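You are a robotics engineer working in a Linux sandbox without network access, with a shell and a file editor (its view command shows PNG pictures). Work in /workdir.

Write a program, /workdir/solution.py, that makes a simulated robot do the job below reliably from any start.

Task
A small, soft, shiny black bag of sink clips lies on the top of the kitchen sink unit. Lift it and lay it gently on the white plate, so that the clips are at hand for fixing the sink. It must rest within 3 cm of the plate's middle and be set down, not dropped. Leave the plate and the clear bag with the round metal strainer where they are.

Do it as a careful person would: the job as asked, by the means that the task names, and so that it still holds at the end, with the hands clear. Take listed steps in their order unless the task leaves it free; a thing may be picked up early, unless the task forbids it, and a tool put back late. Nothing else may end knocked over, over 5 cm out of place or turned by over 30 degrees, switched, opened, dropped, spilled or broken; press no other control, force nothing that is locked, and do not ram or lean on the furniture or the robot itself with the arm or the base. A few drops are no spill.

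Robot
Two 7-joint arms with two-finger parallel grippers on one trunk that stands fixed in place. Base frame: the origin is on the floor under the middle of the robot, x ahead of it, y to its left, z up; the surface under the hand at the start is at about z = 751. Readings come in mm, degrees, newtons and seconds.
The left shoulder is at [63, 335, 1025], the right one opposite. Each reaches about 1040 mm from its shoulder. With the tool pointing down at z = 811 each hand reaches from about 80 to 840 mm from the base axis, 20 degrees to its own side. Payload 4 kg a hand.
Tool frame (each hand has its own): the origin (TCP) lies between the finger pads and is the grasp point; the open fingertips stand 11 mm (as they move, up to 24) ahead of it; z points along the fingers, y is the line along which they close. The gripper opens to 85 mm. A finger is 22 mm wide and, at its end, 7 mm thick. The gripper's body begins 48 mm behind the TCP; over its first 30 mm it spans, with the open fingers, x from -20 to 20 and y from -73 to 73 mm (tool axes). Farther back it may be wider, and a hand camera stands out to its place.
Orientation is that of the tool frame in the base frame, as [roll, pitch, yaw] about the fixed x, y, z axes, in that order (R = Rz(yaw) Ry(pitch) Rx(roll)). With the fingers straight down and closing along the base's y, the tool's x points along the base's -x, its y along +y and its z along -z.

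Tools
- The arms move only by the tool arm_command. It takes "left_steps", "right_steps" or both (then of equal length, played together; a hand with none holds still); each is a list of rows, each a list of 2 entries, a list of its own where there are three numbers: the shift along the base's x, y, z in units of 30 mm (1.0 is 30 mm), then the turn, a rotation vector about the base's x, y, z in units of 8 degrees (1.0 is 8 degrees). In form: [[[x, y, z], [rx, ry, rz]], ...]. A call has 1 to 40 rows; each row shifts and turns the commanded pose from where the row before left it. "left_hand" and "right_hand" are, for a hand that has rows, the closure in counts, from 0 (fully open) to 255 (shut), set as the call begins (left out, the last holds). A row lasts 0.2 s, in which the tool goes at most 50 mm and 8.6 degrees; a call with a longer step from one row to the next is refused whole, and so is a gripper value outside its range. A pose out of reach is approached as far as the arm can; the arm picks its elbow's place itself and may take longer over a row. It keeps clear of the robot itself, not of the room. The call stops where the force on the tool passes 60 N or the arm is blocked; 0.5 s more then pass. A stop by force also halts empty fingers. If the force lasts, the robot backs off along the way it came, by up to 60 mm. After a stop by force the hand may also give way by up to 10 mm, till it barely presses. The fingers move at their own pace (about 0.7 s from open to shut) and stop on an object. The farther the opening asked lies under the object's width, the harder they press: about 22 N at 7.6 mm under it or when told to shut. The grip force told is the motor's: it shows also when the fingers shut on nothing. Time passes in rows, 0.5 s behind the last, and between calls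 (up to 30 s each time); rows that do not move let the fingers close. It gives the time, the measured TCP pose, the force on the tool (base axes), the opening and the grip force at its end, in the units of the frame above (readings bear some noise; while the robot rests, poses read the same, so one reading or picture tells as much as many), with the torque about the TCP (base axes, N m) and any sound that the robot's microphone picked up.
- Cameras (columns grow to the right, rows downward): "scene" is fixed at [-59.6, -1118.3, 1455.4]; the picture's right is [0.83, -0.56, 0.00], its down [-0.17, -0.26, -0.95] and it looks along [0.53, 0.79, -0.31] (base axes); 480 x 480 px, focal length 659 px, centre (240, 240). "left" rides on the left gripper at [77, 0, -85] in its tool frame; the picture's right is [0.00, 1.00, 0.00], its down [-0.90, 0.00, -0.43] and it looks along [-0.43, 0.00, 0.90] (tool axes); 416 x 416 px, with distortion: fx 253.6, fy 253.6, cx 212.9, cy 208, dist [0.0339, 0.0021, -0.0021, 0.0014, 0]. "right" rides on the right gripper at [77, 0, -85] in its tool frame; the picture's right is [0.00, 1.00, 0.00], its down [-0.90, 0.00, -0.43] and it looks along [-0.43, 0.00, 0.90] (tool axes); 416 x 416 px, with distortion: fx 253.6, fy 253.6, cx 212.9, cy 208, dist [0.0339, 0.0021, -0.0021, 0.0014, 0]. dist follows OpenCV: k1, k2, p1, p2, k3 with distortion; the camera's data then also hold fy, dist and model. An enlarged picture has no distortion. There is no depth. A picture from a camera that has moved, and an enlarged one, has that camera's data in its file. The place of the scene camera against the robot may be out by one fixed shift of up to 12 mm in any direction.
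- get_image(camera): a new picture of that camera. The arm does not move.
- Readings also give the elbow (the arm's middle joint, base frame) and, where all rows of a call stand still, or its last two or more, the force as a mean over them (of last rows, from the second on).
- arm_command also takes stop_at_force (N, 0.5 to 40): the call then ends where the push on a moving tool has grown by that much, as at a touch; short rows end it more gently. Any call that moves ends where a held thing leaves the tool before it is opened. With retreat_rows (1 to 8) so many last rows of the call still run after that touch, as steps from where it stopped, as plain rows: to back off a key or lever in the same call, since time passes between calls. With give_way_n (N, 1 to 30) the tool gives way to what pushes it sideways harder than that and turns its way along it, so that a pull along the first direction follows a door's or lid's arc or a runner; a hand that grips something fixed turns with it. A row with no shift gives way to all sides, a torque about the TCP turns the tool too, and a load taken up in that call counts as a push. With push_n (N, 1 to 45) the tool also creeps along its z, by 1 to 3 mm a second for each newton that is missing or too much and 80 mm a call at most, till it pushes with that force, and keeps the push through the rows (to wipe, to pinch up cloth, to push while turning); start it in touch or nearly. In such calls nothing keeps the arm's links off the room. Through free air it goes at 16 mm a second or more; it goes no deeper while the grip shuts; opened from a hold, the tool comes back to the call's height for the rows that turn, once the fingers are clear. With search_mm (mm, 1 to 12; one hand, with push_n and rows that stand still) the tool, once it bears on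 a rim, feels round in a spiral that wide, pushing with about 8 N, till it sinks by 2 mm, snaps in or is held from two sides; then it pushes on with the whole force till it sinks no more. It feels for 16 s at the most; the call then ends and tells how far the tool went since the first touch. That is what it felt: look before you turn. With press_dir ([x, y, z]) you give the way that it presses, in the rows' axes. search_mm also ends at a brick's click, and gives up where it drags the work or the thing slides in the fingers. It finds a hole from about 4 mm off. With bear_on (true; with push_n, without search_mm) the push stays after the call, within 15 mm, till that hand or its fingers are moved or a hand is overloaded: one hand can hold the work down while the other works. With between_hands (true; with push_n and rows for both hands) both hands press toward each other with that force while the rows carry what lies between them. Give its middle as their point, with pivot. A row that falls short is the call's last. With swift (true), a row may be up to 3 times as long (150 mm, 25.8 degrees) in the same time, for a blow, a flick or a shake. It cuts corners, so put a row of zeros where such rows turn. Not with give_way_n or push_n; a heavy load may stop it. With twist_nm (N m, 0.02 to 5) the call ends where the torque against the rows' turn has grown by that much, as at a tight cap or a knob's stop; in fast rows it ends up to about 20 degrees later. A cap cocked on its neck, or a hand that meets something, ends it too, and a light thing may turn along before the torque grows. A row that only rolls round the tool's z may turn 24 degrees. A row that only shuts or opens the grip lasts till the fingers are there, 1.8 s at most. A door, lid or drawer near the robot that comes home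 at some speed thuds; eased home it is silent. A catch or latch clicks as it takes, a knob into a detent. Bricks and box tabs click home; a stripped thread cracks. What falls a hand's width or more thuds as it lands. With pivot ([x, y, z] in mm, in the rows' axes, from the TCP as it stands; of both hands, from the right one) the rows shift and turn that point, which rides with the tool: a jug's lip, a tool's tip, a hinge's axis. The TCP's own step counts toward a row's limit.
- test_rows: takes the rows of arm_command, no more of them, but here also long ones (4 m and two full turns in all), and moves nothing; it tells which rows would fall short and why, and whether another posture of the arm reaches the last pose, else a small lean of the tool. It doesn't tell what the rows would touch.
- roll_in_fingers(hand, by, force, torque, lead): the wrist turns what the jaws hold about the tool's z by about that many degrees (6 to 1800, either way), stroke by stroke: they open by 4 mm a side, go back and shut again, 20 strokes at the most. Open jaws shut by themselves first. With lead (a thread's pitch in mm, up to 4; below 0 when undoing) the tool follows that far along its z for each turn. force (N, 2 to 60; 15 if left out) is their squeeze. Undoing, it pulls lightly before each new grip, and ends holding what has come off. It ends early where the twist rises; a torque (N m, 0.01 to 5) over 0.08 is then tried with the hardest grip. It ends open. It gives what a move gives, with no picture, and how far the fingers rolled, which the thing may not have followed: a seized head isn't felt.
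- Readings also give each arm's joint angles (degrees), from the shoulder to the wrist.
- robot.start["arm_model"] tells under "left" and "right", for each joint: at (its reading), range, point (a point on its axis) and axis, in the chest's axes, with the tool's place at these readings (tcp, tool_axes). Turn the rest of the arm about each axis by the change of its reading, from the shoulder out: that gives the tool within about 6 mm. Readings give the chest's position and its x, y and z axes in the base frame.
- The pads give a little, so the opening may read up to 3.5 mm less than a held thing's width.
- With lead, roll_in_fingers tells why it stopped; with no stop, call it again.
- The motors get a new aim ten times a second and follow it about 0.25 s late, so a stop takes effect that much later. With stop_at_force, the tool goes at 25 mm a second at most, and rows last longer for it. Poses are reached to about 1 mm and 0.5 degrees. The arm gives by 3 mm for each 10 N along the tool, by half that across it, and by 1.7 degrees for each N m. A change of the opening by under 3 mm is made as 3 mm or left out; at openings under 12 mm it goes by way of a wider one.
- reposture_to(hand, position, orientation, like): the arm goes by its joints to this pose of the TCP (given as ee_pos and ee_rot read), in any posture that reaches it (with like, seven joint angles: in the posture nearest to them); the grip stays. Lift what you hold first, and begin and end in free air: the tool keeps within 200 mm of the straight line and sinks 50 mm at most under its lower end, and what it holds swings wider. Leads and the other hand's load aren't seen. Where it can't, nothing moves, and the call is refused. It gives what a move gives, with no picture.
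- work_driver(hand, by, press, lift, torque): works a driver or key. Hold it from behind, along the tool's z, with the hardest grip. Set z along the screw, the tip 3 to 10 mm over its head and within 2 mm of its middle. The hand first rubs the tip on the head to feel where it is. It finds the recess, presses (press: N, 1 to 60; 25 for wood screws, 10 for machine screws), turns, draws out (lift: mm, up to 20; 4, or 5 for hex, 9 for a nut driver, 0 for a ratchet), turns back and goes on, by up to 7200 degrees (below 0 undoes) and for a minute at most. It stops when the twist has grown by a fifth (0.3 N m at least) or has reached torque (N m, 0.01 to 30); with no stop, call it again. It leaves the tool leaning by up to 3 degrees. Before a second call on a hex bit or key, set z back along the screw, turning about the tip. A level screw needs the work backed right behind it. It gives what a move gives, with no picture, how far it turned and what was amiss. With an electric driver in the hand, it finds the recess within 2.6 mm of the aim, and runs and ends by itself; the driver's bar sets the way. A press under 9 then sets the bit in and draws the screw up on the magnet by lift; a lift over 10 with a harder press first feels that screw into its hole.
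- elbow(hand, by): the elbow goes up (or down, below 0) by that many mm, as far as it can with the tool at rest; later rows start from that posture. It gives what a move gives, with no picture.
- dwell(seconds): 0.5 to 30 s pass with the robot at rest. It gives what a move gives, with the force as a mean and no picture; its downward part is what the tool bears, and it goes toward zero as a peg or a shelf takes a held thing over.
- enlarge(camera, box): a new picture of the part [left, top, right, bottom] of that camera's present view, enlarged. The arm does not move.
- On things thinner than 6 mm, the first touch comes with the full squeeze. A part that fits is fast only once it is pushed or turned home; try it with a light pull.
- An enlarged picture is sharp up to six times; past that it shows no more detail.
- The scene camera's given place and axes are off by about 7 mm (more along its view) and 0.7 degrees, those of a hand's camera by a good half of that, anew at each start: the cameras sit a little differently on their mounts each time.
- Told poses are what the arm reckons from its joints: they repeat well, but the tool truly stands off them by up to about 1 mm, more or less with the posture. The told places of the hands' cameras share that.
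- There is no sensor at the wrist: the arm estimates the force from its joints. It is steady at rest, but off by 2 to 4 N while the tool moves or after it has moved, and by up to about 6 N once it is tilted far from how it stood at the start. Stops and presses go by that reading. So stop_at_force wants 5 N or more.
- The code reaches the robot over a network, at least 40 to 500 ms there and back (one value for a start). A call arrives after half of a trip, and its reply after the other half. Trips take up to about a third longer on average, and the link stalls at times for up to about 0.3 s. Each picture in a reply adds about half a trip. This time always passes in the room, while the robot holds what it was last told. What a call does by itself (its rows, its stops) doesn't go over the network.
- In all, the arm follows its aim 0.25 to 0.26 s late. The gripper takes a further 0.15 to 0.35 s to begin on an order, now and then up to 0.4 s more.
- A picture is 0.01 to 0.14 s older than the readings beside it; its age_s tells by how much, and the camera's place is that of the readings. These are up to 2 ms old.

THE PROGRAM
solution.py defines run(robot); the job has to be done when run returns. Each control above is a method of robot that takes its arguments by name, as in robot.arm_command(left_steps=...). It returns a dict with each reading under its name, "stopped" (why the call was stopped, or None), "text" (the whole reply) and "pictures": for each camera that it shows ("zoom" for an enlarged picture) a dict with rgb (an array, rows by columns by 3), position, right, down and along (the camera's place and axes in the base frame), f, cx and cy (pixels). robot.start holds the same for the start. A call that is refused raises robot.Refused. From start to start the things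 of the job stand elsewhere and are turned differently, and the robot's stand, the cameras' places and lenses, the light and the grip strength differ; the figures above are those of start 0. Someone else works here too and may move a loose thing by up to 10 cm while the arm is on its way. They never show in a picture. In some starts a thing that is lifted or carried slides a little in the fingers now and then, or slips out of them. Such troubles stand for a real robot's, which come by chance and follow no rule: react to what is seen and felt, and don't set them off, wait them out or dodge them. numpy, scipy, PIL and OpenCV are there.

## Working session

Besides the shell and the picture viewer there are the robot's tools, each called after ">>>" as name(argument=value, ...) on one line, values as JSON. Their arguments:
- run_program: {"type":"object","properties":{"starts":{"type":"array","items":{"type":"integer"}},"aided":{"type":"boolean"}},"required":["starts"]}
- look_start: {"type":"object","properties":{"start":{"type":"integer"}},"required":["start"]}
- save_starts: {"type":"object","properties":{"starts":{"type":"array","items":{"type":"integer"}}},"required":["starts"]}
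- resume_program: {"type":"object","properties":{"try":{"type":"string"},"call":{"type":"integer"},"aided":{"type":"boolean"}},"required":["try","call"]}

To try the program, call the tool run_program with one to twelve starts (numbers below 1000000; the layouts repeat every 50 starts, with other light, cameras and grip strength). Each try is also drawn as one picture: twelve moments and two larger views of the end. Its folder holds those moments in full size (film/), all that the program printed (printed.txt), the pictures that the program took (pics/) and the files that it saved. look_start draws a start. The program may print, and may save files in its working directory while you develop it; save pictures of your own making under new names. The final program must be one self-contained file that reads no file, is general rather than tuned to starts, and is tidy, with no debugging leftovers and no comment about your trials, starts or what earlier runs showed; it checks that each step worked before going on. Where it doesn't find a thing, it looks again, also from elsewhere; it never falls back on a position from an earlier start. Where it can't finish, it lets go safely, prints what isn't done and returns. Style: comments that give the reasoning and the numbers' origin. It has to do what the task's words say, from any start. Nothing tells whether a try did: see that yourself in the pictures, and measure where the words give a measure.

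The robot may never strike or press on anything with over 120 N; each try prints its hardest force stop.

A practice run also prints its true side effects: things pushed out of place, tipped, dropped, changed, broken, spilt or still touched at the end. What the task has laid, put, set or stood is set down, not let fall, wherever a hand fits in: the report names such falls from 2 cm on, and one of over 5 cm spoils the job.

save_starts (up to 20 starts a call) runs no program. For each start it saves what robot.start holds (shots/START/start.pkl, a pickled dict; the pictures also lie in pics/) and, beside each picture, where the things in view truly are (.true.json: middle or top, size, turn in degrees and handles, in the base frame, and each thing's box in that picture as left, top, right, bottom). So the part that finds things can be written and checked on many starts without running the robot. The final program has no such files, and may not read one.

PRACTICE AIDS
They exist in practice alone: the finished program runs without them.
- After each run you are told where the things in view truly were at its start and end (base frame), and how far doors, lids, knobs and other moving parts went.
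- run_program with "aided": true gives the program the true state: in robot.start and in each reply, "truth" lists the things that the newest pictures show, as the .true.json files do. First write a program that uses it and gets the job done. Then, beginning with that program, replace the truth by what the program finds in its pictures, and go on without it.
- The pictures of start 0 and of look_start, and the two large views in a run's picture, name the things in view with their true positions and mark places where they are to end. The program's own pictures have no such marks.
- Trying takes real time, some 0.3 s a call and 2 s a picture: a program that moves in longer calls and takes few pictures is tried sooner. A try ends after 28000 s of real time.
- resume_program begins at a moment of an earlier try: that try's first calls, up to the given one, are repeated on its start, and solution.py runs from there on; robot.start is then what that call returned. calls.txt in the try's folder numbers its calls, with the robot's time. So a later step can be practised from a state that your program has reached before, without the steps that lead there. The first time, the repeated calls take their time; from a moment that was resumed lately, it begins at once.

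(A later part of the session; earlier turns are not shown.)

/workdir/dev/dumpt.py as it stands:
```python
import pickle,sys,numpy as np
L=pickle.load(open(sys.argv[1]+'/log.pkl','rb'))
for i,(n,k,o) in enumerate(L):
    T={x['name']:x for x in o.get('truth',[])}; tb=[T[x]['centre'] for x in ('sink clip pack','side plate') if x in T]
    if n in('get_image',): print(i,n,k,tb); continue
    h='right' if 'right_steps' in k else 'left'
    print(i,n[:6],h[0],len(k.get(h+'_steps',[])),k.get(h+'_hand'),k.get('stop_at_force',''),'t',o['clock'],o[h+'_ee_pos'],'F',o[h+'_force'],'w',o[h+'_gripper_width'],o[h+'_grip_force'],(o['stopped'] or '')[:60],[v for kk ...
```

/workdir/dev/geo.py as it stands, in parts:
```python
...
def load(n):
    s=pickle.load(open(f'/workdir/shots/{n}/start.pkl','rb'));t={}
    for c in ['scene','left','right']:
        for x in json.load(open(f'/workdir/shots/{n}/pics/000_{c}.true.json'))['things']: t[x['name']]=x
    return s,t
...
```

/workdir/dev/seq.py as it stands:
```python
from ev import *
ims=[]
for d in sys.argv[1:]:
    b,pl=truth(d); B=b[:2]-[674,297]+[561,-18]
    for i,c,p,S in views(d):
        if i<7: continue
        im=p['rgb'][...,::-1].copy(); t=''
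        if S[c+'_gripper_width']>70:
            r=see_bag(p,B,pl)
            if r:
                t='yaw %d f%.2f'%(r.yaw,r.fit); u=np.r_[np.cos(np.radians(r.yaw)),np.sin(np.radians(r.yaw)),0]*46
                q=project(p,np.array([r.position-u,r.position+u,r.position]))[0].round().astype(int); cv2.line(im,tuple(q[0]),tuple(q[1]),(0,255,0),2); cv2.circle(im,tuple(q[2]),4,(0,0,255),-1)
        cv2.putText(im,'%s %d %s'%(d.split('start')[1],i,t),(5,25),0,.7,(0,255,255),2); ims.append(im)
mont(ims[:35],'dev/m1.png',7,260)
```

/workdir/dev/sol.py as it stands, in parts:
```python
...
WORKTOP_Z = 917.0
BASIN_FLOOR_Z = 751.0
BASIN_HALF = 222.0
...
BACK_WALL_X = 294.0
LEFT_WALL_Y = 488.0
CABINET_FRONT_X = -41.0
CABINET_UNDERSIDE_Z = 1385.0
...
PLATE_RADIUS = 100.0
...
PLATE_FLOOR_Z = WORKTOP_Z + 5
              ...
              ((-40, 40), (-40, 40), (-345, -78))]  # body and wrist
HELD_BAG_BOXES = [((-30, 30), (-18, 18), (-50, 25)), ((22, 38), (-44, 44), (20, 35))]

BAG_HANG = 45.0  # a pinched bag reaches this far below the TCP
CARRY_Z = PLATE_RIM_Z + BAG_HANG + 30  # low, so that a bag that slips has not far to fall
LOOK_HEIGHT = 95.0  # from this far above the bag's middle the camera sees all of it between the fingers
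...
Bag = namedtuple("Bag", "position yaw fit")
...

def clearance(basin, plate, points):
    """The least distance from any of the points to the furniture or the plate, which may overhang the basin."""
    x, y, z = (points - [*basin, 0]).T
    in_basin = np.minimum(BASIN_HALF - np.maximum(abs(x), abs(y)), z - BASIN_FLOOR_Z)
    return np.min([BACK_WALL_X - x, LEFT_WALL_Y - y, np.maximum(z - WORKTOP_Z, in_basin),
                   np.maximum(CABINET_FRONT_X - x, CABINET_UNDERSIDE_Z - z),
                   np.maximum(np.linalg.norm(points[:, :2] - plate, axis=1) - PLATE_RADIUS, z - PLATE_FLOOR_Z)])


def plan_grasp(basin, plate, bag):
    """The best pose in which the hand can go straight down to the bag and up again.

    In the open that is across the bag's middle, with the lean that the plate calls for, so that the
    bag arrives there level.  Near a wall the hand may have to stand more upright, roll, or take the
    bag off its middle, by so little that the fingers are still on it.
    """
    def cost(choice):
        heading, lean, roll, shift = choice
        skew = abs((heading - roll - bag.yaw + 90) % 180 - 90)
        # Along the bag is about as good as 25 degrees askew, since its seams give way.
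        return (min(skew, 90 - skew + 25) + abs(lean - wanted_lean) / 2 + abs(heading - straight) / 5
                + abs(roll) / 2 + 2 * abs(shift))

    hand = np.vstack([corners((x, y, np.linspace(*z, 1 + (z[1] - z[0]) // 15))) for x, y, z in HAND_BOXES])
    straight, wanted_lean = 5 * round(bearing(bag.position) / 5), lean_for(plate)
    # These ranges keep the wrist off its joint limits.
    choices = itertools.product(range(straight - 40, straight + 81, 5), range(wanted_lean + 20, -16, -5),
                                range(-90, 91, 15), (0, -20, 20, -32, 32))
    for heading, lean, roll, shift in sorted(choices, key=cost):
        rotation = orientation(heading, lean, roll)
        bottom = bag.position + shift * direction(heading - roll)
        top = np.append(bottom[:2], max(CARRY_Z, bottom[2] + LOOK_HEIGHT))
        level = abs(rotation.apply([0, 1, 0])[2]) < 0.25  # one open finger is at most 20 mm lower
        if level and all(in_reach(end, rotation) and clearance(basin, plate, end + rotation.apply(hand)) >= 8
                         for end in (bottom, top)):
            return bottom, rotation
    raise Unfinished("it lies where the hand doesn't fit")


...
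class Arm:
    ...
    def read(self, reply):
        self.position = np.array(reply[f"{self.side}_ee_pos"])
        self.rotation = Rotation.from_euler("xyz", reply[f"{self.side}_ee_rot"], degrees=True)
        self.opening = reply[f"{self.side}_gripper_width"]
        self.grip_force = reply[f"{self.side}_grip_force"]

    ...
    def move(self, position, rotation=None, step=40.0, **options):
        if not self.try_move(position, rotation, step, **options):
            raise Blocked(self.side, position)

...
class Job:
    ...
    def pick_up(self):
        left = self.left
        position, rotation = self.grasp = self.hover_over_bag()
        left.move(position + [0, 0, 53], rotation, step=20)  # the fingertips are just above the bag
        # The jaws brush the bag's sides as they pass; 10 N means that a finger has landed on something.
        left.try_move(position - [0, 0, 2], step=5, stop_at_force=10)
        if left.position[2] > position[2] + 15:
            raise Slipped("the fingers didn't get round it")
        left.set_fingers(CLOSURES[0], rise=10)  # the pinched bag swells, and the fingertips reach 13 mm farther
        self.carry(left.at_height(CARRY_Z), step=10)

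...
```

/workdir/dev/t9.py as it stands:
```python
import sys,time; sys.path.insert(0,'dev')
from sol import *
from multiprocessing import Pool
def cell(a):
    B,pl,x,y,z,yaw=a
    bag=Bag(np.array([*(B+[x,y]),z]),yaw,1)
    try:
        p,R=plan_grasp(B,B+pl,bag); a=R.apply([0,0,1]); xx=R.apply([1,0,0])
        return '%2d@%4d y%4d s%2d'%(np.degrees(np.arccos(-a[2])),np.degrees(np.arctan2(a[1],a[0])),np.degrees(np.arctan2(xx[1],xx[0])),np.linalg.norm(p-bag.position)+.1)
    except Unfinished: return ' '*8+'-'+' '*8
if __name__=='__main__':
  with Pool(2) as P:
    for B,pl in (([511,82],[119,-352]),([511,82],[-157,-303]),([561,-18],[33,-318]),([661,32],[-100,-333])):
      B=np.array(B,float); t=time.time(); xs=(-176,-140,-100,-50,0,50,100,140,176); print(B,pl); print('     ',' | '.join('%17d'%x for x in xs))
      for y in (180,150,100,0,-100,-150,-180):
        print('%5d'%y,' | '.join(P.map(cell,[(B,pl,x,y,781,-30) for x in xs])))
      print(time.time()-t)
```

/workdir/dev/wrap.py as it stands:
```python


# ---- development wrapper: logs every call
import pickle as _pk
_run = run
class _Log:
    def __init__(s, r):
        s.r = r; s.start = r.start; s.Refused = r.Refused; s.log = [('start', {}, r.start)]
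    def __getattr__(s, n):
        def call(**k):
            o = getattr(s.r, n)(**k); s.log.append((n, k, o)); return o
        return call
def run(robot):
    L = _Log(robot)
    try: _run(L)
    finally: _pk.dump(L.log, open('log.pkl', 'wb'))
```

```bash
cd /workdir && cp dev/sol.py dev/sol_v2.py && python - <<'E'
s=open('dev/sol.py').read()
s=s.replace("""    # These ranges keep the wrist off its joint limits.
    choices = itertools.product(range(straight - 40, straight + 81, 5)""","""    # These ranges keep the wrist off its joint limits, and the elbow above the worktop.
    choices = itertools.product(range(straight - 40, straight + 61, 5)""")
s=s.replace("""clearance(basin, plate, end + rotation.apply(hand)) >= 8
""","""clearance(basin, plate, end + rotation.apply(hand)) >= MARGIN
""")
s=s.replace("""HELD_BAG_BOXES = [""","""MARGIN = 14.0  # the basin's place is seen to about 6 mm, and a moving hand strays as much again
HELD_BAG_BOXES = [""")
s=s.replace("""        left.move(position + [0, 0, 53], rotation, step=20)  # the fingertips are just above the bag
""","""        left.move(position + [0, 0, 53], rotation, step=5, stop_at_force=15)  # fingertips just above the bag
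""")
open('dev/sol.py','w').write(s)
E
python dev/t9.py
```

```text
[511.  82.] [119, -352]
                   -176 |              -140 |              -100 |               -50 |                 0 |                50 |               100 |               140 |               176
  180         -         | 15@ 130 y -50 s32 | 15@ 130 y -50 s32 | 35@  49 y  50 s32 | 35@  49 y  50 s32 | 35@  49 y  50 s32 | 35@  49 y  50 s32 | 34@  54 y  55 s20 | 35@  49 y  50 s32
  150 14@ 150 y -29 s32 | 15@ 135 y -45 s 0 | 15@ 135 y -45 s 0 | 15@ 135 y -45 s 0 | 15@ 135 y -45 s 0 | 15@ 135 y -45 s 0 | 35@  49 y  50 s 0 | 35@  49 y  50 s 0 | 34@  39 y  40 s20
  100 14@ 150 y -29 s32 |  4@ 150 y -29 s 0 | 19@ -30 y -29 s 0 | 29@ -30 y -29 s 0 | 29@ -30 y -29 s 0 | 29@ -30 y -29 s 0 | 29@ -30 y -29 s 0 | 29@ -30 y -29 s 0 | 39@ -20 y -20 s 0
    0 14@ 150 y -29 s32 |  4@ 150 y -29 s 0 | 19@ -30 y -29 s 0 | 34@ -30 y -29 s 0 | 34@ -30 y -29 s 0 | 34@ -30 y -29 s 0 | 34@ -30 y -29 s 0 | 34@ -30 y -29 s 0 | 39@ -20 y -20 s 0
 -100 14@ 170 y -10 s20 |  4@ 150 y -29 s 0 | 19@ -30 y -29 s 0 | 34@ -30 y -29 s 0 | 34@ -30 y -29 s 0 | 34@ -30 y -29 s 0 | 34@ -30 y -29 s 0 | 34@ -30 y -29 s 0 | 39@ -20 y -20 s 0
 -150         -         |  0@ -90 y  59 s20 | 24@ -45 y -45 s 0 | 34@ -30 y -29 s 0 | 34@ -30 y -29 s 0 | 34@ -30 y -29 s 0 | 34@ -30 y -29 s 0 | 34@ -30 y -29 s 0 | 34@ -30 y -29 s20
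 -180         -         | 50@ -95 y -95 s32 | 44@ -75 y -75 s 0 | 44@ -75 y -75 s 0 | 44@ -75 y -75 s 0 | 44@ -75 y -75 s 0 | 44@ -75 y -75 s 0 | 44@ -75 y -75 s 0 | 39@ -40 y -40 s32
6.598805904388428
[511.  82.] [-157, -303]
                   -176 |              -140 |              -100 |               -50 |                 0 |                50 |               100 |               140 |               176
  180         -         | 15@ 130 y -50 s32 | 15@ 130 y -50 s32 | 35@  49 y  50 s32 | 35@  49 y  50 s32 | 35@  49 y  50 s32 | 35@  49 y  50 s32 | 34@  54 y  55 s20 | 35@  49 y  50 s32
  150 14@ 150 y -29 s32 | 15@ 135 y -45 s 0 | 15@ 135 y -45 s 0 | 15@ 135 y -45 s 0 | 15@ 135 y -45 s 0 | 15@ 135 y -45 s 0 | 35@  49 y  50 s 0 | 35@  49 y  50 s 0 | 34@  39 y  40 s20
  100 14@ 150 y -29 s32 |  4@ 150 y -29 s 0 | 19@ -30 y -29 s 0 | 29@ -30 y -29 s 0 | 29@ -30 y -29 s 0 | 29@ -30 y -29 s 0 | 29@ -30 y -29 s 0 | 29@ -30 y -29 s 0 | 39@ -20 y -20 s 0
    0 14@ 150 y -29 s32 |  4@ 150 y -29 s 0 | 19@ -30 y -29 s 0 | 34@ -30 y -29 s 0 | 34@ -30 y -29 s 0 | 34@ -30 y -29 s 0 | 34@ -30 y -29 s 0 | 34@ -30 y -29 s 0 | 39@ -20 y -20 s 0
 -100 14@ 170 y -10 s20 |  4@ 150 y -29 s 0 | 19@ -30 y -29 s 0 | 34@ -30 y -29 s 0 | 34@ -30 y -29 s 0 | 34@ -30 y -29 s 0 | 34@ -30 y -29 s 0 | 34@ -30 y -29 s 0 | 39@ -20 y -20 s 0
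 -150         -         | 50@ -95 y -95 s32 | 29@ -55 y -54 s 0 | 34@ -35 y -34 s 0 | 34@ -30 y -29 s 0 | 34@ -30 y -29 s 0 | 34@ -30 y -29 s 0 | 34@ -30 y -29 s 0 | 34@ -30 y -29 s20
 -180         -         | 50@ -95 y -95 s32 | 40@ -75 y -75 s20 | 39@ -80 y -79 s 0 | 44@ -75 y -75 s 0 | 44@ -75 y -75 s 0 | 44@ -75 y -75 s 0 | 44@ -75 y -75 s 0 | 39@ -40 y -40 s32
6.603349208831787
[561. -18.] [33, -318]
                   -176 |              -140 |              -100 |               -50 |                 0 |                50 |               100 |               140 |               176
  180         -         | 10@ 115 y -80 s32 | 10@ 115 y -80 s32 |         -         | 38@  39 y  40 s32 | 38@  39 y  40 s32 | 38@  45 y  45 s32 | 38@  45 y  45 s32 | 38@  45 y  45 s32
  150 10@ 150 y -29 s32 | 10@ 130 y -50 s 0 | 10@ 130 y -50 s 0 | 10@ 130 y -50 s 0 | 10@ 130 y -50 s 0 | 10@ 130 y -50 s 0 | 38@  39 y  40 s 0 | 38@  39 y  40 s 0 | 38@  39 y  40 s20
  100 10@ 150 y -29 s32 |  5@ 150 y -30 s 0 | 18@ -30 y -29 s 0 | 28@ -30 y -29 s 0 | 38@ -25 y -24 s 0 | 38@ -25 y -24 s 0 | 38@ -25 y -24 s 0 | 38@ -25 y -24 s 0 | 39@ -20 y -20 s 0
    0 10@ 150 y -29 s32 |  5@ 150 y -30 s 0 | 18@ -30 y -29 s 0 | 34@ -30 y -29 s 0 | 38@ -30 y -29 s 0 | 38@ -30 y -29 s 0 | 38@ -30 y -29 s 0 | 38@ -30 y -29 s 0 | 39@ -20 y -20 s 0
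 -100 10@ 155 y -25 s32 |  5@ 150 y -30 s 0 | 18@ -30 y -29 s 0 | 34@ -30 y -29 s 0 | 38@ -30 y -29 s 0 | 38@ -30 y -29 s 0 | 38@ -30 y -29 s 0 | 38@ -30 y -29 s 0 | 39@ -20 y -20 s 0
 -150         -         |  0@-179 y  60 s20 | 23@ -40 y -40 s 0 | 33@ -35 y -35 s 0 | 38@ -30 y -29 s 0 | 38@ -30 y -29 s 0 | 44@ -30 y -29 s 0 | 38@ -30 y -29 s 0 | 38@ -30 y -29 s20
 -180         -         | 48@ -95 y -95 s32 | 43@ -75 y -74 s 0 | 43@ -75 y -74 s 0 | 43@ -75 y -74 s 0 | 43@ -80 y -79 s 0 | 43@ -80 y -79 s 0 | 43@ -75 y -74 s 0 | 39@ -40 y -39 s32
7.6108691692352295
[661.  32.] [-100, -333]
                   -176 |              -140 |              -100 |               -50 |                 0 |                50 |               100 |               140 |               176
  180         -         | 15@ 130 y -50 s32 | 15@ 130 y -50 s32 | 15@ 130 y -50 s32 | 35@  49 y  50 s32 | 35@  49 y  50 s32 | 35@  49 y  50 s32 | 35@  49 y  50 s32 | 40@  44 y  45 s32
  150 14@ 150 y -29 s32 | 15@ 135 y -45 s 0 | 15@ 135 y -45 s 0 | 15@ 135 y -45 s 0 | 34@  44 y  45 s 0 | 34@  44 y  45 s 0 | 35@  49 y  50 s 0 | 34@  44 y  45 s 0 | 34@  19 y  19 s20
  100 14@ 170 y -10 s20 |  4@ 150 y -29 s 0 | 19@ -30 y -29 s 0 | 29@ -30 y -29 s 0 | 29@ -30 y -29 s 0 | 29@ -30 y -29 s 0 | 29@ -30 y -29 s 0 | 29@ -30 y -29 s 0 | 39@ -20 y -20 s 0
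    0 14@ 150 y -29 s32 |  4@ 150 y -29 s 0 | 19@ -30 y -29 s 0 | 34@ -30 y -29 s 0 | 34@ -30 y -29 s 0 | 34@ -30 y -29 s 0 | 34@ -30 y -29 s 0 | 34@ -30 y -29 s 0 | 39@ -20 y -20 s 0
 -100 14@-174 y   4 s20 |  4@ 150 y -29 s 0 | 19@ -30 y -29 s 0 | 34@ -30 y -29 s 0 | 34@ -30 y -29 s 0 | 34@ -30 y -29 s 0 | 34@ -30 y -29 s 0 | 34@ -30 y -29 s 0 | 39@ -20 y -20 s 0/workdir/dev/t9.py:9: RuntimeWarning: invalid value encountered in arccos
  return '%2d@%4d y%4d s%2d'%(np.degrees(np.arccos(-a[2])),np.degrees(np.arctan2(a[1],a[0])),np.degrees(np.arctan2(xx[1],xx[0])),np.linalg.norm(p-bag.position)+.1)
multiprocessing.pool.RemoteTraceback: 
"""
Traceback (most recent call last):
  File "/workdir/dev/t9.py", line 9, in cell
    return '%2d@%4d y%4d s%2d'%(np.degrees(np.arccos(-a[2])),np.degrees(np.arctan2(a[1],a[0])),np.degrees(np.arctan2(xx[1],xx[0])),np.linalg.norm(p-bag.position)+.1)
           ~~~~~~~~~~~~~~~~~~~^~~~~~~~~~~~~~~~~~~~~~~~~~~~~~~~~~~~~~~~~~~~~~~~~~~~~~~~~~~~~~~~~~~~~~~~~~~~~~~~~~~~~~~~~~~~~~~~~~~~~~~~~~~~~~~~~~~~~~~~~~~~~~~~~~~~~~~
ValueError: cannot convert float NaN to integer
"""

The above exception was the direct cause of the following exception:

Traceback (most recent call last):
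  File "/workdir/dev/t9.py", line 16, in <module>
    print('%5d'%y,' | '.join(P.map(cell,[(B,pl,x,y,781,-30) for x in xs])))
                             ~~~~~^^^^^^^^^^^^^^^^^^^^^^^^^^^^^^^^^^^^^^^
ValueError: cannot convert float NaN to integer
```

```bash
cd /workdir && python - <<'E'
s=open('dev/sol.py').read()
a=s.index("def clearance("); b=s.index("def plan_grasp(")
s=s[:a]+'''def all_clear(basin, plate, points):
    """Whether the points keep off the furniture and the plate, which may overhang the basin."""
    x, y, z = (points - [*basin, 0]).T
    over_plate = np.linalg.norm(points[:, :2] - plate, axis=1) < PLATE_RADIUS + MARGIN
    over_basin = np.maximum(abs(x), abs(y)) < BASIN_HALF - MARGIN
    ground = np.select([over_plate, over_basin], [PLATE_FLOOR_Z, BASIN_FLOOR_Z], WORKTOP_Z)
    return np.all((z > ground + MARGIN / 2)  # heights are known, so there only the straying counts
                  & (x < BACK_WALL_X - MARGIN) & (y < LEFT_WALL_Y - MARGIN)
                  & ((x < CABINET_FRONT_X - MARGIN) | (z < CABINET_UNDERSIDE_Z - MARGIN)))


'''+s[b:]
s=s.replace("clearance(basin, plate, end + rotation.apply(hand)) >= MARGIN","all_clear(basin, plate, end + rotation.apply(hand))")
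s=s.replace("# the basin's place is seen to about 6 mm, and a moving hand strays as much again","# the basin's place is seen to 7 mm, and a moving hand strays as much again")
open('dev/sol.py','w').write(s)
E
sed -i 's/np.arccos(-a\[2\])/np.arccos(min(1,-a[2]))/' dev/t9.py; python dev/t9.py | tail -20
python - <<'E'
import sys; sys.path.insert(0,'/workdir/dev')
import importlib.util,glob,json,pickle,numpy as np
import sol, sol_v2
# compare plans on the nominal places and on the plate
rng=np.random.default_rng(0); diff=0
for i in range(60):
    B=np.array([rng.uniform(511,661),rng.uniform(-18,82)]); pl=B+[rng.uniform(-160,120),rng.uniform(-360,-300)]
    for pos in (B+[rng.uniform(0,150),rng.uniform(270,330)], pl+rng.uniform(-50,50,2)):
        bag=sol.Bag(np.array([*pos,947.]),rng.choice(range(-90,90,10)),1)
        out=[]
        for m in (sol,sol_v2):
            try: p,R=m.plan_grasp(B,pl,bag); out.append((tuple((p-bag.position).round()),tuple(R.as_euler('xyz',degrees=True).round())))
            except m.Unfinished as e: out.append(str(e))
        if out[0]!=out[1]: print(B.round(),pl.round(),pos.round(),bag.yaw,out)
E
```

```text
[561. -18.] [33, -318]
                   -176 |              -140 |              -100 |               -50 |                 0 |                50 |               100 |               140 |               176
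  180         -         | 10@ 115 y -80 s32 | 10@ 115 y -80 s32 | 10@ 125 y -85 s32 | 38@  39 y  40 s32 | 38@  39 y  40 s32 | 34@  44 y  62 s32 | 34@  44 y  62 s32 | 38@  45 y  45 s32
  150 10@ 150 y -29 s32 | 10@ 130 y -50 s 0 | 10@ 130 y -50 s 0 | 10@ 130 y -50 s 0 | 10@ 130 y -50 s 0 | 10@ 130 y -50 s 0 | 34@  39 y  57 s 0 | 34@  39 y  57 s 0 | 38@  39 y  40 s20
  100 10@ 150 y -29 s32 |  5@ 150 y -30 s 0 | 18@ -30 y -29 s 0 | 34@ -30 y -29 s 0 | 34@ -30 y -29 s 0 | 34@ -30 y -29 s 0 | 34@ -30 y -29 s 0 | 34@ -30 y -29 s 0 | 39@ -20 y -20 s 0
    0 10@ 150 y -29 s32 |  5@ 150 y -30 s 0 | 18@ -30 y -29 s 0 | 38@ -30 y -29 s 0 | 38@ -30 y -29 s 0 | 38@ -30 y -29 s 0 | 38@ -30 y -29 s 0 | 38@ -30 y -29 s 0 | 39@ -20 y -20 s 0
 -100 10@ 155 y -25 s32 |  5@ 150 y -30 s 0 | 18@ -30 y -29 s 0 | 38@ -30 y -29 s 0 | 38@ -30 y -29 s 0 | 38@ -30 y -29 s 0 | 38@ -30 y -29 s 0 | 38@ -30 y -29 s 0 | 39@ -20 y -20 s 0
 -150 10@-174 y  35 s32 | 33@ -95 y-112 s20 | 23@ -45 y -28 s 0 | 38@ -30 y -29 s 0 | 38@ -30 y -29 s 0 | 38@ -30 y -29 s 0 | 44@ -30 y -29 s 0 | 38@ -30 y -29 s 0 | 38@ -30 y -29 s20
 -180         -         | 33@ -95 y-112 s20 | 43@ -75 y -74 s 0 | 43@ -75 y -74 s 0 | 43@ -75 y -74 s 0 | 43@ -80 y -79 s 0 | 43@ -80 y -79 s 0 | 43@ -75 y -74 s 0 | 39@ -40 y -39 s32
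6.969232559204102
[661.  32.] [-100, -333]
                   -176 |              -140 |              -100 |               -50 |                 0 |                50 |               100 |               140 |               176
  180         -         | 15@ 130 y -50 s32 | 15@ 130 y -50 s32 | 34@  44 y  63 s32 | 34@  44 y  63 s32 | 34@  44 y  63 s32 | 34@  44 y  63 s32 | 34@  44 y  63 s32 | 34@  39 y  58 s32
  150 14@ 150 y -29 s32 | 15@ 135 y -45 s 0 | 15@ 135 y -45 s 0 | 34@  44 y  63 s 0 | 34@  44 y  63 s 0 | 34@  44 y  63 s 0 | 34@  44 y  63 s 0 | 34@  44 y  63 s 0 | 34@  24 y   6 s20
  100 14@ 170 y -10 s20 |  4@ 150 y -29 s 0 | 19@ -30 y -29 s 0 | 34@ -30 y -29 s 0 | 34@ -30 y -29 s 0 | 34@ -30 y -29 s 0 | 34@ -30 y -29 s 0 | 34@ -30 y -29 s 0 | 39@ -20 y -20 s 0
    0 14@ 150 y -29 s32 |  4@ 150 y -29 s 0 | 19@ -30 y -29 s 0 | 34@ -30 y -29 s 0 | 34@ -30 y -29 s 0 | 34@ -30 y -29 s 0 | 34@ -30 y -29 s 0 | 34@ -30 y -29 s 0 | 39@ -20 y -20 s 0
 -100 14@-169 y  -5 s20 |  4@ 150 y -29 s 0 | 19@ -30 y -29 s 0 | 34@ -30 y -29 s 0 | 34@ -30 y -29 s 0 | 34@ -30 y -29 s 0 | 34@ -30 y -29 s 0 | 34@ -30 y -29 s 0 | 39@ -20 y -20 s 0
 -150         -         | 14@ -85 y-115 s20 | 24@ -45 y -28 s 0 | 34@ -30 y -29 s 0 | 34@ -30 y -29 s 0 | 34@ -30 y -29 s 0 | 34@ -30 y -29 s 0 | 39@ -30 y -30 s 0 | 39@ -30 y -30 s20
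 -180         -         |         -         | 44@ -75 y -75 s 0 | 44@ -75 y -75 s 0 | 44@ -75 y -75 s 0 | 44@ -75 y -75 s 0 | 50@ -75 y -75 s 0 | 45@ -55 y -54 s20 | 45@ -40 y -40 s32
7.048784971237183
[651.  64.] [ 492. -245.] [656. 377.] -90 [((np.float64(0.0), np.float64(0.0), np.float64(0.0)), (np.float64(180.0), np.float64(-35.0), np.float64(0.0))), ((np.float64(0.0), np.float64(0.0), np.float64(0.0)), (np.float64(180.0), np.float64(-35.0), np.float64(85.0)))]
[561.  -3.] [ 528. -315.] [596. 270.] 80 [((np.float64(0.0), np.float64(0.0), np.float64(0.0)), (np.float64(180.0), np.float64(-35.0), np.float64(-10.0))), ((np.float64(0.0), np.float64(0.0), np.float64(0.0)), (np.float64(180.0), np.float64(-35.0), np.float64(75.0)))]
[650.  79.] [ 494. -229.] [797. 406.] -30 [((np.float64(0.0), np.float64(0.0), np.float64(0.0)), (np.float64(180.0), np.float64(-30.0), np.float64(-30.0))), ((np.float64(0.0), np.float64(0.0), np.float64(0.0)), (np.float64(180.0), np.float64(-35.0), np.float64(-30.0)))]
[517.  55.] [ 529. -303.] [625. 326.] 70 [((np.float64(0.0), np.float64(0.0), np.float64(0.0)), (np.float64(170.0), np.float64(-34.0), np.float64(73.0))), ((np.float64(0.0), np.float64(0.0), np.float64(0.0)), (np.float64(180.0), np.float64(-35.0), np.float64(70.0)))]
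[521.  66.] [ 380. -273.] [585. 394.] -50 [((np.float64(0.0), np.float64(0.0), np.float64(0.0)), (np.float64(-172.0), np.float64(-29.0), np.float64(-47.0))), ((np.float64(0.0), np.float64(0.0), np.float64(0.0)), (np.float64(-173.0), np.float64(-24.0), np.float64(-51.0)))]
[573.  64.] [ 588. -239.] [628. 367.] 80 [((np.float64(0.0), np.float64(0.0), np.float64(0.0)), (np.float64(170.0), np.float64(-34.0), np.float64(83.0))), ((np.float64(0.0), np.float64(0.0), np.float64(0.0)), (np.float64(180.0), np.float64(-35.0), np.float64(80.0)))]
[660.  14.] [ 551. -294.] [782. 324.] 80 [((np.float64(0.0), np.float64(0.0), np.float64(0.0)), (np.float64(170.0), np.float64(-34.0), np.float64(78.0))), ((np.float64(0.0), np.float64(0.0), np.float64(0.0)), (np.float64(180.0), np.float64(-35.0), np.float64(-10.0)))]
[642.  29.] [ 738. -285.] [779. 307.] -60 [((np.float64(0.0), np.float64(0.0), np.float64(0.0)), (np.float64(-170.0), np.float64(-34.0), np.float64(-58.0))), ((np.float64(0.0), np.float64(0.0), np.float64(0.0)), (np.float64(-172.0), np.float64(-29.0), np.float64(-57.0)))]
[525.  40.] [ 420. -272.] [598. 369.] -90 [((np.float64(0.0), np.float64(0.0), np.float64(0.0)), (np.float64(180.0), np.float64(-35.0), np.float64(0.0))), ((np.float64(0.0), np.float64(0.0), np.float64(0.0)), (np.float64(180.0), np.float64(-35.0), np.float64(85.0)))]
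[660.  60.] [ 636. -275.] [792. 335.] 80 [((np.float64(0.0), np.float64(0.0), np.float64(0.0)), (np.float64(170.0), np.float64(-34.0), np.float64(78.0))), ((np.float64(0.0), np.float64(0.0), np.float64(0.0)), (np.float64(180.0), np.float64(-35.0), np.float64(-10.0)))]
[559.  62.] [ 462. -277.] [622. 364.] -60 [((np.float64(0.0), np.float64(0.0), np.float64(0.0)), (np.float64(-170.0), np.float64(-34.0), np.float64(-53.0))), ((np.float64(0.0), np.float64(0.0), np.float64(0.0)), (np.float64(-172.0), np.float64(-29.0), np.float64(-52.0)))]
[623.  67.] [ 502. -251.] [746. 396.] -40 [((np.float64(0.0), np.float64(0.0), np.float64(0.0)), (np.float64(-170.0), np.float64(-34.0), np.float64(-43.0))), ((np.float64(0.0), np.float64(0.0), np.float64(0.0)), (np.float64(-172.0), np.float64(-29.0), np.float64(-42.0)))]
[657.  32.] [ 708. -273.] [729. 354.] -40 [((np.float64(0.0), np.float64(0.0), np.float64(0.0)), (np.float64(-170.0), np.float64(-33.0), np.float64(-43.0))), ((np.float64(0.0), np.float64(0.0), np.float64(0.0)), (np.float64(180.0), np.float64(-24.0), np.float64(-40.0)))]
[597.  -9.] [ 546. -364.] [668. 287.] 80 [((np.float64(0.0), np.float64(0.0), np.float64(0.0)), (np.float64(180.0), np.float64(-38.0), np.float64(-10.0))), ((np.float64(0.0), np.float64(0.0), np.float64(0.0)), (np.float64(180.0), np.float64(-38.0), np.float64(75.0)))]
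[530.  55.] [ 449. -294.] [660. 358.] 70 [((np.float64(0.0), np.float64(0.0), np.float64(0.0)), (np.float64(170.0), np.float64(-34.0), np.float64(73.0))), ((np.float64(0.0), np.float64(0.0), np.float64(0.0)), (np.float64(180.0), np.float64(-35.0), np.float64(70.0)))]
[534.  41.] [ 569. -311.] [581. 354.] -40 [((np.float64(0.0), np.float64(0.0), np.float64(0.0)), (np.float64(-170.0), np.float64(-34.0), np.float64(-43.0))), ((np.float64(0.0), np.float64(0.0), np.float64(0.0)), (np.float64(180.0), np.float64(-30.0), np.float64(-40.0)))]
[623.  -9.] [ 582. -346.] [654. 317.] 70 [((np.float64(0.0), np.float64(0.0), np.float64(0.0)), (np.float64(170.0), np.float64(-33.0), np.float64(73.0))), ((np.float64(0.0), np.float64(0.0), np.float64(0.0)), (np.float64(180.0), np.float64(-39.0), np.float64(70.0)))]
[660.   8.] [ 732. -341.] [ 754. -293.] 10 [((np.float64(0.0), np.float64(0.0), np.float64(0.0)), (np.float64(180.0), np.float64(-58.0), np.float64(-35.0))), ((np.float64(0.0), np.float64(0.0), np.float64(0.0)), (np.float64(180.0), np.float64(-58.0), np.float64(-30.0)))]
[659.  66.] [ 716. -241.] [753. 357.] -50 [((np.float64(0.0), np.float64(0.0), np.float64(0.0)), (np.float64(-169.0), np.float64(-36.0), np.float64(-54.0))), ((np.float64(0.0), np.float64(0.0), np.float64(0.0)), (np.float64(-171.0), np.float64(-31.0), np.float64(-53.0)))]
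[532. -17.] [ 494. -331.] [625. 273.] -50 [((np.float64(0.0), np.float64(0.0), np.float64(0.0)), (np.float64(-170.0), np.float64(-34.0), np.float64(-53.0))), ((np.float64(0.0), np.float64(0.0), np.float64(0.0)), (np.float64(180.0), np.float64(-30.0), np.float64(-45.0)))]
```

```bash
cd /workdir && python - <<'E'
s=open('dev/sol.py').read()
s=s.replace("""(z > ground + MARGIN / 2)  # heights are known, so there only the straying counts
""","""(z > ground + GROUND_MARGIN)
""")
s=s.replace("""MARGIN = 14.0  # the basin's place is seen to 7 mm, and a moving hand strays as much again
HELD_BAG_BOXES = [((-30, 30), (-18, 18), (-50, 25)), ((22, 38), (-44, 44), (20, 35))]
""","""HELD_BAG_BOXES = [((-30, 30), (-18, 18), (-50, 25)), ((22, 38), (-44, 44), (20, 35))]
GROUND_MARGIN = 8.0  # a moving hand strays by up to 6 mm, and it grips 2 mm below the planned pose
MARGIN = 14.0  # sideways, the 8 mm by which the basin may be misplaced add to the straying
""")
open('dev/sol.py','w').write(s)
E
python - <<'E'
import sys; sys.path.insert(0,'/workdir/dev')
import glob,json,pickle,numpy as np
import sol, sol_v2
for d in sorted(glob.glob('/workdir/shots/*'),key=lambda d:int(d.split('/')[-1])):
    f=glob.glob(d+'/pics/*left*.true.json')+glob.glob(d+'/pics/*scene*.true.json')
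    T={}
    for g in f:
        j=json.load(open(g)); j=j if isinstance(j,list) else j.get('things',j)
        for t in j: T[t['name']]=t
    b=T.get('sink clip pack'); print(d.split('/')[-1],{k:v for k,v in b.items() if k not in('name','box')} if b else None, T.get('side plate',{}).get('centre'))
E
```

```text
0 {'centre': [674.0, 297.0, 947.0], 'corners': [[739.0, 337.0, 946.0], [630.0, 355.0, 947.0], [609.0, 271.0, 935.0], [715.0, 238.0, 961.0]], 'top_z': 978.0} [594.0, -336.0, 927.0]
1 {'centre': [674.0, 347.0, 947.0], 'corners': [[739.0, 387.0, 946.0], [630.0, 405.0, 947.0], [609.0, 321.0, 935.0], [715.0, 288.0, 961.0]], 'top_z': 978.0} [409.0, -300.0, 927.0]
2 {'centre': [624.0, 297.0, 947.0], 'corners': [[689.0, 337.0, 946.0], [580.0, 355.0, 947.0], [559.0, 271.0, 935.0], [665.0, 238.0, 961.0]], 'top_z': 978.0} [464.0, -355.0, 927.0]
3 {'centre': [724.0, 347.0, 947.0], 'corners': [[789.0, 387.0, 946.0], [680.0, 405.0, 947.0], [659.0, 321.0, 935.0], [765.0, 288.0, 961.0]], 'top_z': 978.0} [443.0, -272.0, 927.0]
4 {'centre': [674.0, 347.0, 947.0], 'corners': [[739.0, 387.0, 946.0], [630.0, 405.0, 947.0], [609.0, 321.0, 935.0], [715.0, 289.0, 961.0]], 'top_z': 978.0} [464.0, -300.0, 927.0]
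5 {'centre': [674.0, 347.0, 947.0], 'corners': [[739.0, 387.0, 946.0], [630.0, 405.0, 947.0], [609.0, 321.0, 935.0], [715.0, 288.0, 961.0]], 'top_z': 978.0} [665.0, -315.0, 927.0]
6 {'centre': [624.0, 297.0, 947.0], 'corners': [[689.0, 337.0, 946.0], [580.0, 355.0, 947.0], [559.0, 271.0, 935.0], [665.0, 238.0, 961.0]], 'top_z': 978.0} [542.0, -335.0, 927.0]
7 {'centre': [724.0, 347.0, 947.0], 'corners': [[789.0, 387.0, 946.0], [680.0, 405.0, 947.0], [659.0, 321.0, 935.0], [765.0, 288.0, 961.0]], 'top_z': 978.0} [488.0, -311.0, 927.0]
8 {'centre': [624.0, 347.0, 947.0], 'corners': [[689.0, 387.0, 946.0], [580.0, 405.0, 947.0], [559.0, 321.0, 935.0], [665.0, 289.0, 961.0]], 'top_z': 978.0} [474.0, -317.0, 927.0]
9 {'centre': [724.0, 347.0, 947.0], 'corners': [[789.0, 387.0, 946.0], [680.0, 405.0, 947.0], [659.0, 321.0, 935.0], [765.0, 288.0, 961.0]], 'top_z': 978.0} [493.0, -303.0, 927.0]
10 {'centre': [624.0, 397.0, 947.0], 'corners': [[689.0, 437.0, 946.0], [580.0, 455.0, 947.0], [559.0, 371.0, 935.0], [665.0, 338.0, 961.0]], 'top_z': 978.0} [354.0, -221.0, 927.0]
11 {'centre': [624.0, 347.0, 947.0], 'corners': [[689.0, 387.0, 946.0], [580.0, 405.0, 947.0], [559.0, 321.0, 935.0], [665.0, 288.0, 961.0]], 'top_z': 978.0} [328.0, -288.0, 927.0]
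12 {'centre': [674.0, 347.0, 947.0], 'corners': [[739.0, 387.0, 946.0], [630.0, 405.0, 947.0], [609.0, 321.0, 935.0], [715.0, 288.0, 961.0]], 'top_z': 978.0} [626.0, -298.0, 927.0]
13 {'centre': [624.0, 347.0, 947.0], 'corners': [[689.0, 387.0, 946.0], [580.0, 405.0, 947.0], [559.0, 321.0, 935.0], [665.0, 288.0, 961.0]], 'top_z': 978.0} [515.0, -303.0, 927.0]
14 {'centre': [624.0, 297.0, 947.0], 'corners': [[689.0, 337.0, 946.0], [580.0, 355.0, 947.0], [559.0, 271.0, 935.0], [665.0, 238.0, 961.0]], 'top_z': 978.0} [579.0, -328.0, 927.0]
15 {'centre': [674.0, 347.0, 947.0], 'corners': [[739.0, 387.0, 946.0], [630.0, 405.0, 947.0], [609.0, 321.0, 935.0], [715.0, 288.0, 961.0]], 'top_z': 978.0} [466.0, -287.0, 927.0]
16 {'centre': [624.0, 397.0, 947.0], 'corners': [[689.0, 437.0, 946.0], [580.0, 455.0, 947.0], [559.0, 371.0, 935.0], [665.0, 338.0, 961.0]], 'top_z': 978.0} [630.0, -270.0, 927.0]
17 {'centre': [674.0, 297.0, 947.0], 'corners': [[739.0, 337.0, 946.0], [630.0, 355.0, 947.0], [609.0, 271.0, 935.0], [715.0, 238.0, 961.0]], 'top_z': 978.0} [415.0, -337.0, 927.0]
18 {'centre': [774.0, 347.0, 947.0], 'corners': [[839.0, 387.0, 946.0], [730.0, 405.0, 947.0], [709.0, 321.0, 935.0], [815.0, 288.0, 961.0]], 'top_z': 978.0} [561.0, -301.0, 927.0]
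19 {'centre': [724.0, 297.0, 947.0], 'corners': [[789.0, 337.0, 946.0], [680.0, 355.0, 947.0], [659.0, 271.0, 935.0], [765.0, 238.0, 961.0]], 'top_z': 978.0} [404.0, -341.0, 927.0]
```

```bash
cd /workdir && cat dev/sol.py dev/wrap.py > solution.py && python -c "import solution"
```

```text
(no output)
```

>>> run_program(starts=[600,608,614,712,500,511,1104,1107,1109,1113,1115,1119], aided=true)

```text
start 600: the program ran to its end; ended at 51 s after 20 calls; force stops 0; side effects: none; picture: runs/020_start600/film.png
truly, at the start (base frame, mm): sink clip pack middle [674.0, 297.0, 947.0]; side plate middle [594.0, -336.0, 927.0], turned -128.0 degrees; strainer kit bag middle [420.0, 320.0, 935.0]; bagged sink strainer middle [420.0, 320.0, 928.0], turned -90.0 degrees
truly, at the end (base frame, mm): sink clip pack middle [598.0, -334.0, 949.0]; side plate middle [594.0, -336.0, 927.0], turned -128.0 degrees
Done: the bag lies 10 mm from the plate's middle.

start 608: the program ran to its end; ended at 78 s after 34 calls; force stops 0; side effects: none; picture: runs/020_start608/film.png
truly, at the start (base frame, mm): sink clip pack middle [624.0, 347.0, 947.0]; side plate middle [474.0, -317.0, 927.0], turned -153.0 degrees; strainer kit bag middle [370.0, 370.0, 935.0]; bagged sink strainer middle [370.0, 370.0, 928.0], turned -90.0 degrees
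truly, at the end (base frame, mm): sink clip pack middle [465.0, -326.0, 952.0]; side plate middle [474.0, -317.0, 927.0], turned -153.0 degrees
The bag lies 25 mm from the plate's middle; taking it again.
Done: the bag lies 11 mm from the plate's middle.

start 614: the program ran to its end; ended at 46 s after 20 calls; force stops 0; side effects: none; picture: runs/020_start614/film.png
truly, at the start (base frame, mm): sink clip pack middle [624.0, 297.0, 947.0]; side plate middle [579.0, -328.0, 927.0], turned 162.0 degrees; strainer kit bag middle [370.0, 320.0, 935.0]; bagged sink strainer middle [370.0, 320.0, 928.0], turned -90.0 degrees
truly, at the end (base frame, mm): sink clip pack middle [587.0, -339.0, 949.0]; side plate middle [579.0, -328.0, 927.0], turned 162.0 degrees
Done: the bag lies 6 mm from the plate's middle.

start 712: the program ran to its end; ended at 46 s after 20 calls; force stops 0; side effects: none; picture: runs/020_start712/film.png
truly, at the start (base frame, mm): sink clip pack middle [674.0, 347.0, 947.0]; side plate middle [626.0, -298.0, 927.0], turned 132.0 degrees; strainer kit bag middle [420.0, 370.0, 935.0]; bagged sink strainer middle [420.0, 370.0, 928.0], turned -90.0 degrees
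truly, at the end (base frame, mm): sink clip pack middle [627.0, -295.0, 949.0]; side plate middle [626.0, -298.0, 927.0], turned 132.0 degrees
Done: the bag lies 8 mm from the plate's middle.

start 500: the program ran to its end; ended at 41 s after 20 calls; force stops 0; side effects: none; picture: runs/020_start500/film.png
truly, at the start (base frame, mm): sink clip pack middle [674.0, 297.0, 947.0]; side plate middle [594.0, -336.0, 927.0], turned -128.0 degrees; strainer kit bag middle [420.0, 320.0, 935.0]; bagged sink strainer middle [420.0, 320.0, 928.0], turned -90.0 degrees
truly, at the end (base frame, mm): sink clip pack middle [597.0, -338.0, 947.0]; side plate middle [594.0, -336.0, 927.0], turned -128.0 degrees
Done: the bag lies 6 mm from the plate's middle.

start 511: the program ran to its end; ended at 49 s after 20 calls; force stops 0; side effects: none; picture: runs/020_start511/film.png
truly, at the start (base frame, mm): sink clip pack middle [624.0, 347.0, 947.0]; side plate middle [328.0, -288.0, 927.0], turned -57.0 degrees; strainer kit bag middle [370.0, 370.0, 935.0]; bagged sink strainer middle [370.0, 370.0, 928.0], turned -90.0 degrees
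truly, at the end (base frame, mm): sink clip pack middle [333.0, -288.0, 949.0]; side plate middle [328.0, -288.0, 927.0], turned -57.0 degrees
Done: the bag lies 6 mm from the plate's middle.

start 1104: the program ran to its end; ended at 43 s after 20 calls; force stops 0; side effects: none; picture: runs/020_start1104/film.png
truly, at the start (base frame, mm): sink clip pack middle [674.0, 347.0, 947.0]; side plate middle [464.0, -300.0, 927.0], turned -176.0 degrees; strainer kit bag middle [420.0, 370.0, 935.0]; bagged sink strainer middle [420.0, 370.0, 928.0], turned -90.0 degrees
truly, at the end (base frame, mm): sink clip pack middle [456.0, -301.0, 950.0]; side plate middle [464.0, -300.0, 927.0], turned -176.0 degrees
Done: the bag lies 6 mm from the plate's middle.

start 1107: the program ran to its end; ended at 46 s after 20 calls; force stops 0; side effects: none; picture: runs/020_start1107/film.png
truly, at the start (base frame, mm): sink clip pack middle [724.0, 347.0, 947.0]; side plate middle [488.0, -311.0, 927.0], turned -180.0 degrees; strainer kit bag middle [470.0, 370.0, 935.0]; bagged sink strainer middle [470.0, 370.0, 928.0], turned -90.0 degrees
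truly, at the end (base frame, mm): sink clip pack middle [492.0, -311.0, 949.0]; side plate middle [488.0, -311.0, 927.0], turned -180.0 degrees
Done: the bag lies 6 mm from the plate's middle.

start 1109: the program ran to its end; ended at 51 s after 20 calls; force stops 0; side effects: none; picture: runs/020_start1109/film.png
truly, at the start (base frame, mm): sink clip pack middle [724.0, 347.0, 947.0]; side plate middle [493.0, -303.0, 927.0], turned -155.0 degrees; strainer kit bag middle [470.0, 370.0, 935.0]; bagged sink strainer middle [470.0, 370.0, 928.0], turned -90.0 degrees
truly, at the end (base frame, mm): sink clip pack middle [497.0, -305.0, 949.0]; side plate middle [493.0, -303.0, 927.0], turned -155.0 degrees
Done: the bag lies 3 mm from the plate's middle.

start 1113: the program ran to its end; ended at 43 s after 20 calls; force stops 0; side effects: none; picture: runs/020_start1113/film.png
truly, at the start (base frame, mm): sink clip pack middle [624.0, 347.0, 947.0]; side plate middle [515.0, -303.0, 927.0], turned 57.0 degrees; strainer kit bag middle [370.0, 370.0, 935.0]; bagged sink strainer middle [370.0, 370.0, 928.0], turned -90.0 degrees
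truly, at the end (base frame, mm): sink clip pack middle [517.0, -306.0, 949.0]; side plate middle [515.0, -303.0, 927.0], turned 57.0 degrees
Done: the bag lies 1 mm from the plate's middle.

start 1115: the program ran to its end; ended at 42 s after 20 calls; force stops 0; side effects: none; picture: runs/020_start1115/film.png
truly, at the start (base frame, mm): sink clip pack middle [674.0, 347.0, 947.0]; side plate middle [466.0, -287.0, 927.0], turned -157.0 degrees; strainer kit bag middle [420.0, 370.0, 935.0]; bagged sink strainer middle [420.0, 370.0, 928.0], turned -90.0 degrees
truly, at the end (base frame, mm): sink clip pack middle [471.0, -286.0, 949.0]; side plate middle [466.0, -287.0, 927.0], turned -157.0 degrees
Done: the bag lies 4 mm from the plate's middle.

start 1119: the program ran to its end; ended at 42 s after 20 calls; force stops 0; side effects: none; picture: runs/020_start1119/film.png
truly, at the start (base frame, mm): sink clip pack middle [724.0, 297.0, 947.0]; side plate middle [404.0, -341.0, 927.0], turned -30.0 degrees; strainer kit bag middle [470.0, 320.0, 935.0]; bagged sink strainer middle [470.0, 320.0, 928.0], turned -90.0 degrees
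truly, at the end (base frame, mm): sink clip pack middle [407.0, -340.0, 950.0]; side plate middle [404.0, -341.0, 927.0], turned -30.0 degrees
Done: the bag lies 2 mm from the plate's middle.
```

```bash
cd /workdir && python dev/dumpt.py runs/020_start608 | cut -c1-230; python dev/seq.py runs/020_start608
```

```text
0 start l 0 None  t 0.0 [399.0, 228.3, 1163.9] F [0.0, 0.0, 0.0] w 85.3 0.1   [[624.0, 347.0, 947.0], [474.0, -317.0, 927.0]]
1 arm_co r 5 0  t 2.4 [299.7, -306.9, 1179.2] F [0.8, 0.5, -2.2] w 85.3 0.0   [[624.0, 347.0, 947.0], [474.0, -317.0, 927.0]]
2 get_image {'camera': 'right'} [[624.0, 347.0, 947.0], [474.0, -317.0, 927.0]]
3 arm_co r 7 0  t 5.4 [270.2, -549.5, 1190.0] F [1.5, -0.2, -2.0] w 85.3 0.1   [[624.0, 347.0, 947.0], [474.0, -317.0, 927.0]]
4 arm_co l 3 0  t 7.0 [329.6, 180.7, 1109.8] F [2.4, 1.6, 0.8] w 85.3 0.0   [[624.0, 347.0, 947.0], [474.0, -317.0, 927.0]]
5 repost l 0 None  t 14.8 [519.6, 259.8, 1070.4] F [1.0, -1.3, -1.9] w 85.3 0.0   [[624.0, 347.0, 947.0], [474.0, -317.0, 927.0]]
6 get_image {'camera': 'left'} [[624.0, 347.0, 947.0], [474.0, -317.0, 927.0]]
7 arm_co l 4 0  t 18.2 [620.4, 337.9, 1041.3] F [0.7, 0.0, 0.7] w 85.3 0.0   [[624.0, 347.0, 947.0], [474.0, -317.0, 927.0]]
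8 get_image {'camera': 'left'} [[624.0, 347.0, 947.0], [474.0, -317.0, 927.0]]
9 arm_co l 9 0 15 t 21.9 [618.5, 335.4, 998.8] F [2.1, -2.0, 0.1] w 85.3 0.1   [[624.0, 347.0, 947.0], [474.0, -317.0, 927.0]]
10 arm_co l 11 0 10 t 25.0 [618.1, 335.7, 946.3] F [0.0, 0.5, 6.0] w 85.3 0.7   [[623.0, 353.0, 949.0], [474.0, -317.0, 927.0]]
11 arm_co l 5 140  t 26.9 [618.8, 336.0, 956.9] F [1.5, 0.4, 5.8] w 42.1 16.2   [[625.0, 341.0, 954.0], [474.0, -317.0, 927.0]]
12 arm_co l 6 140  t 28.9 [618.4, 334.8, 1011.2] F [1.3, -1.6, -1.8] w 41.8 14.3   [[627.0, 337.0, 1003.0], [474.0, -317.0, 927.0]]
13 arm_co l 26 140  t 35.0 [449.4, -284.1, 1011.2] F [1.8, 1.1, -1.4] w 39.6 6.1   [[457.0, -289.0, 998.0], [474.0, -317.0, 927.0]]
14 get_image {'camera': 'left'} [[456.0, -289.0, 998.0], [474.0, -317.0, 927.0]]
15 arm_co l 2 140  t 37.0 [471.4, -323.7, 1010.9] F [0.2, 1.1, -0.8] w 39.6 4.4   [[479.0, -329.0, 998.0], [474.0, -317.0, 927.0]]
16 arm_co l 15 140 5 t 40.0 [471.4, -323.9, 980.0] F [0.0, 1.2, 1.2] w 39.6 5.0 stopped in row 10 (left hand): the force on the tool changed  [[478.0, -330.0, 968.0], [474.0, -317.0, 927.0]]
17 arm_co l 7 140 7 t 42.2 [470.8, -325.2, 974.7] F [1.1, 0.8, 3.5] w 40.0 5.6 stopped in row 5 (left hand): the force on the tool changed   [[478.0, -331.0, 965.0], [474.0, -317.0, 927.0]]
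18 arm_co l 5 0  t 45.1 [471.1, -324.5, 968.4] F [1.7, 0.0, 1.9] w 85.3 0.2   [[469.0, -332.0, 960.0], [474.0, -317.0, 927.0]]
19 arm_co l 8 0  t 47.8 [470.9, -323.6, 1044.5] F [2.0, 1.4, 0.3] w 85.3 0.0   [[467.0, -333.0, 959.0], [474.0, -317.0, 927.0]]
20 get_image {'camera': 'left'} [[467.0, -333.0, 959.0], [474.0, -317.0, 927.0]]
21 get_image {'camera': 'left'} [[467.0, -333.0, 959.0], [474.0, -317.0, 927.0]]
22 arm_co l 11 0 15 t 52.8 [455.9, -342.2, 996.0] F [1.4, -0.1, 1.3] w 85.3 0.0   [[468.0, -334.0, 959.0], [474.0, -317.0, 927.0]]
23 arm_co l 11 0 10 t 56.0 [455.9, -342.9, 942.5] F [2.9, 0.1, 3.6] w 85.3 0.4   [[461.0, -335.0, 954.0], [474.0, -317.0, 927.0]]
24 arm_co l 5 140  t 58.5 [455.5, -343.0, 957.0] F [1.2, 1.3, 4.7] w 43.2 23.4   [[459.0, -341.0, 961.0], [474.0, -317.0, 927.0]]
25 arm_co l 6 140  t 60.6 [456.3, -342.4, 1008.9] F [0.3, -0.1, -3.2] w 40.3 12.9   [[460.0, -341.0, 1011.0], [474.0, -317.0, 927.0]]
26 arm_co l 3 140  t 62.3 [445.3, -283.6, 1008.6] F [0.9, -2.4, 0.5] w 40.3 12.0   [[449.0, -282.0, 1010.0], [474.0, -317.0, 927.0]]
27 get_image {'camera': 'left'} [[449.0, -282.0, 1010.0], [474.0, -317.0, 927.0]]
28 arm_co l 2 140  t 64.3 [472.0, -323.6, 1008.1] F [0.1, 1.5, -2.9] w 40.3 12.6   [[476.0, -322.0, 1010.0], [474.0, -317.0, 927.0]]
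29 arm_co l 15 140 5 t 66.2 [471.3, -324.2, 995.2] F [2.2, -1.3, -0.5] w 40.7 11.0 stopped in row 5 (left hand): the force on the tool changed   [[476.0, -323.0, 997.0], [474.0, -317.0, 927.0]]
30 arm_co l 11 140 7 t 69.6 [471.2, -324.6, 961.0] F [-0.7, -0.1, 3.2] w 40.7 12.7 stopped in row 11 (left hand): the force on the tool changed  [[475.0, -323.0, 964.0], [474.0, -317.0, 927.0]]
31 arm_co l 5 0  t 72.5 [471.5, -323.3, 955.3] F [0.8, -0.2, 1.3] w 85.0 0.0   [[466.0, -325.0, 954.0], [474.0, -317.0, 927.0]]
32 arm_co l 9 0  t 75.2 [471.2, -323.7, 1045.6] F [1.4, 0.9, -1.3] w 85.0 0.0   [[465.0, -326.0, 952.0], [474.0, -317.0, 927.0]]
33 get_image {'camera': 'left'} [[465.0, -326.0, 952.0], [474.0, -317.0, 927.0]]
34 arm_co l 3 0  t 77.8 [418.7, -238.0, 1074.1] F [1.1, 1.5, 0.4] w 85.0 0.0   [[465.0, -326.0, 952.0], [474.0, -317.0, 927.0]]
```

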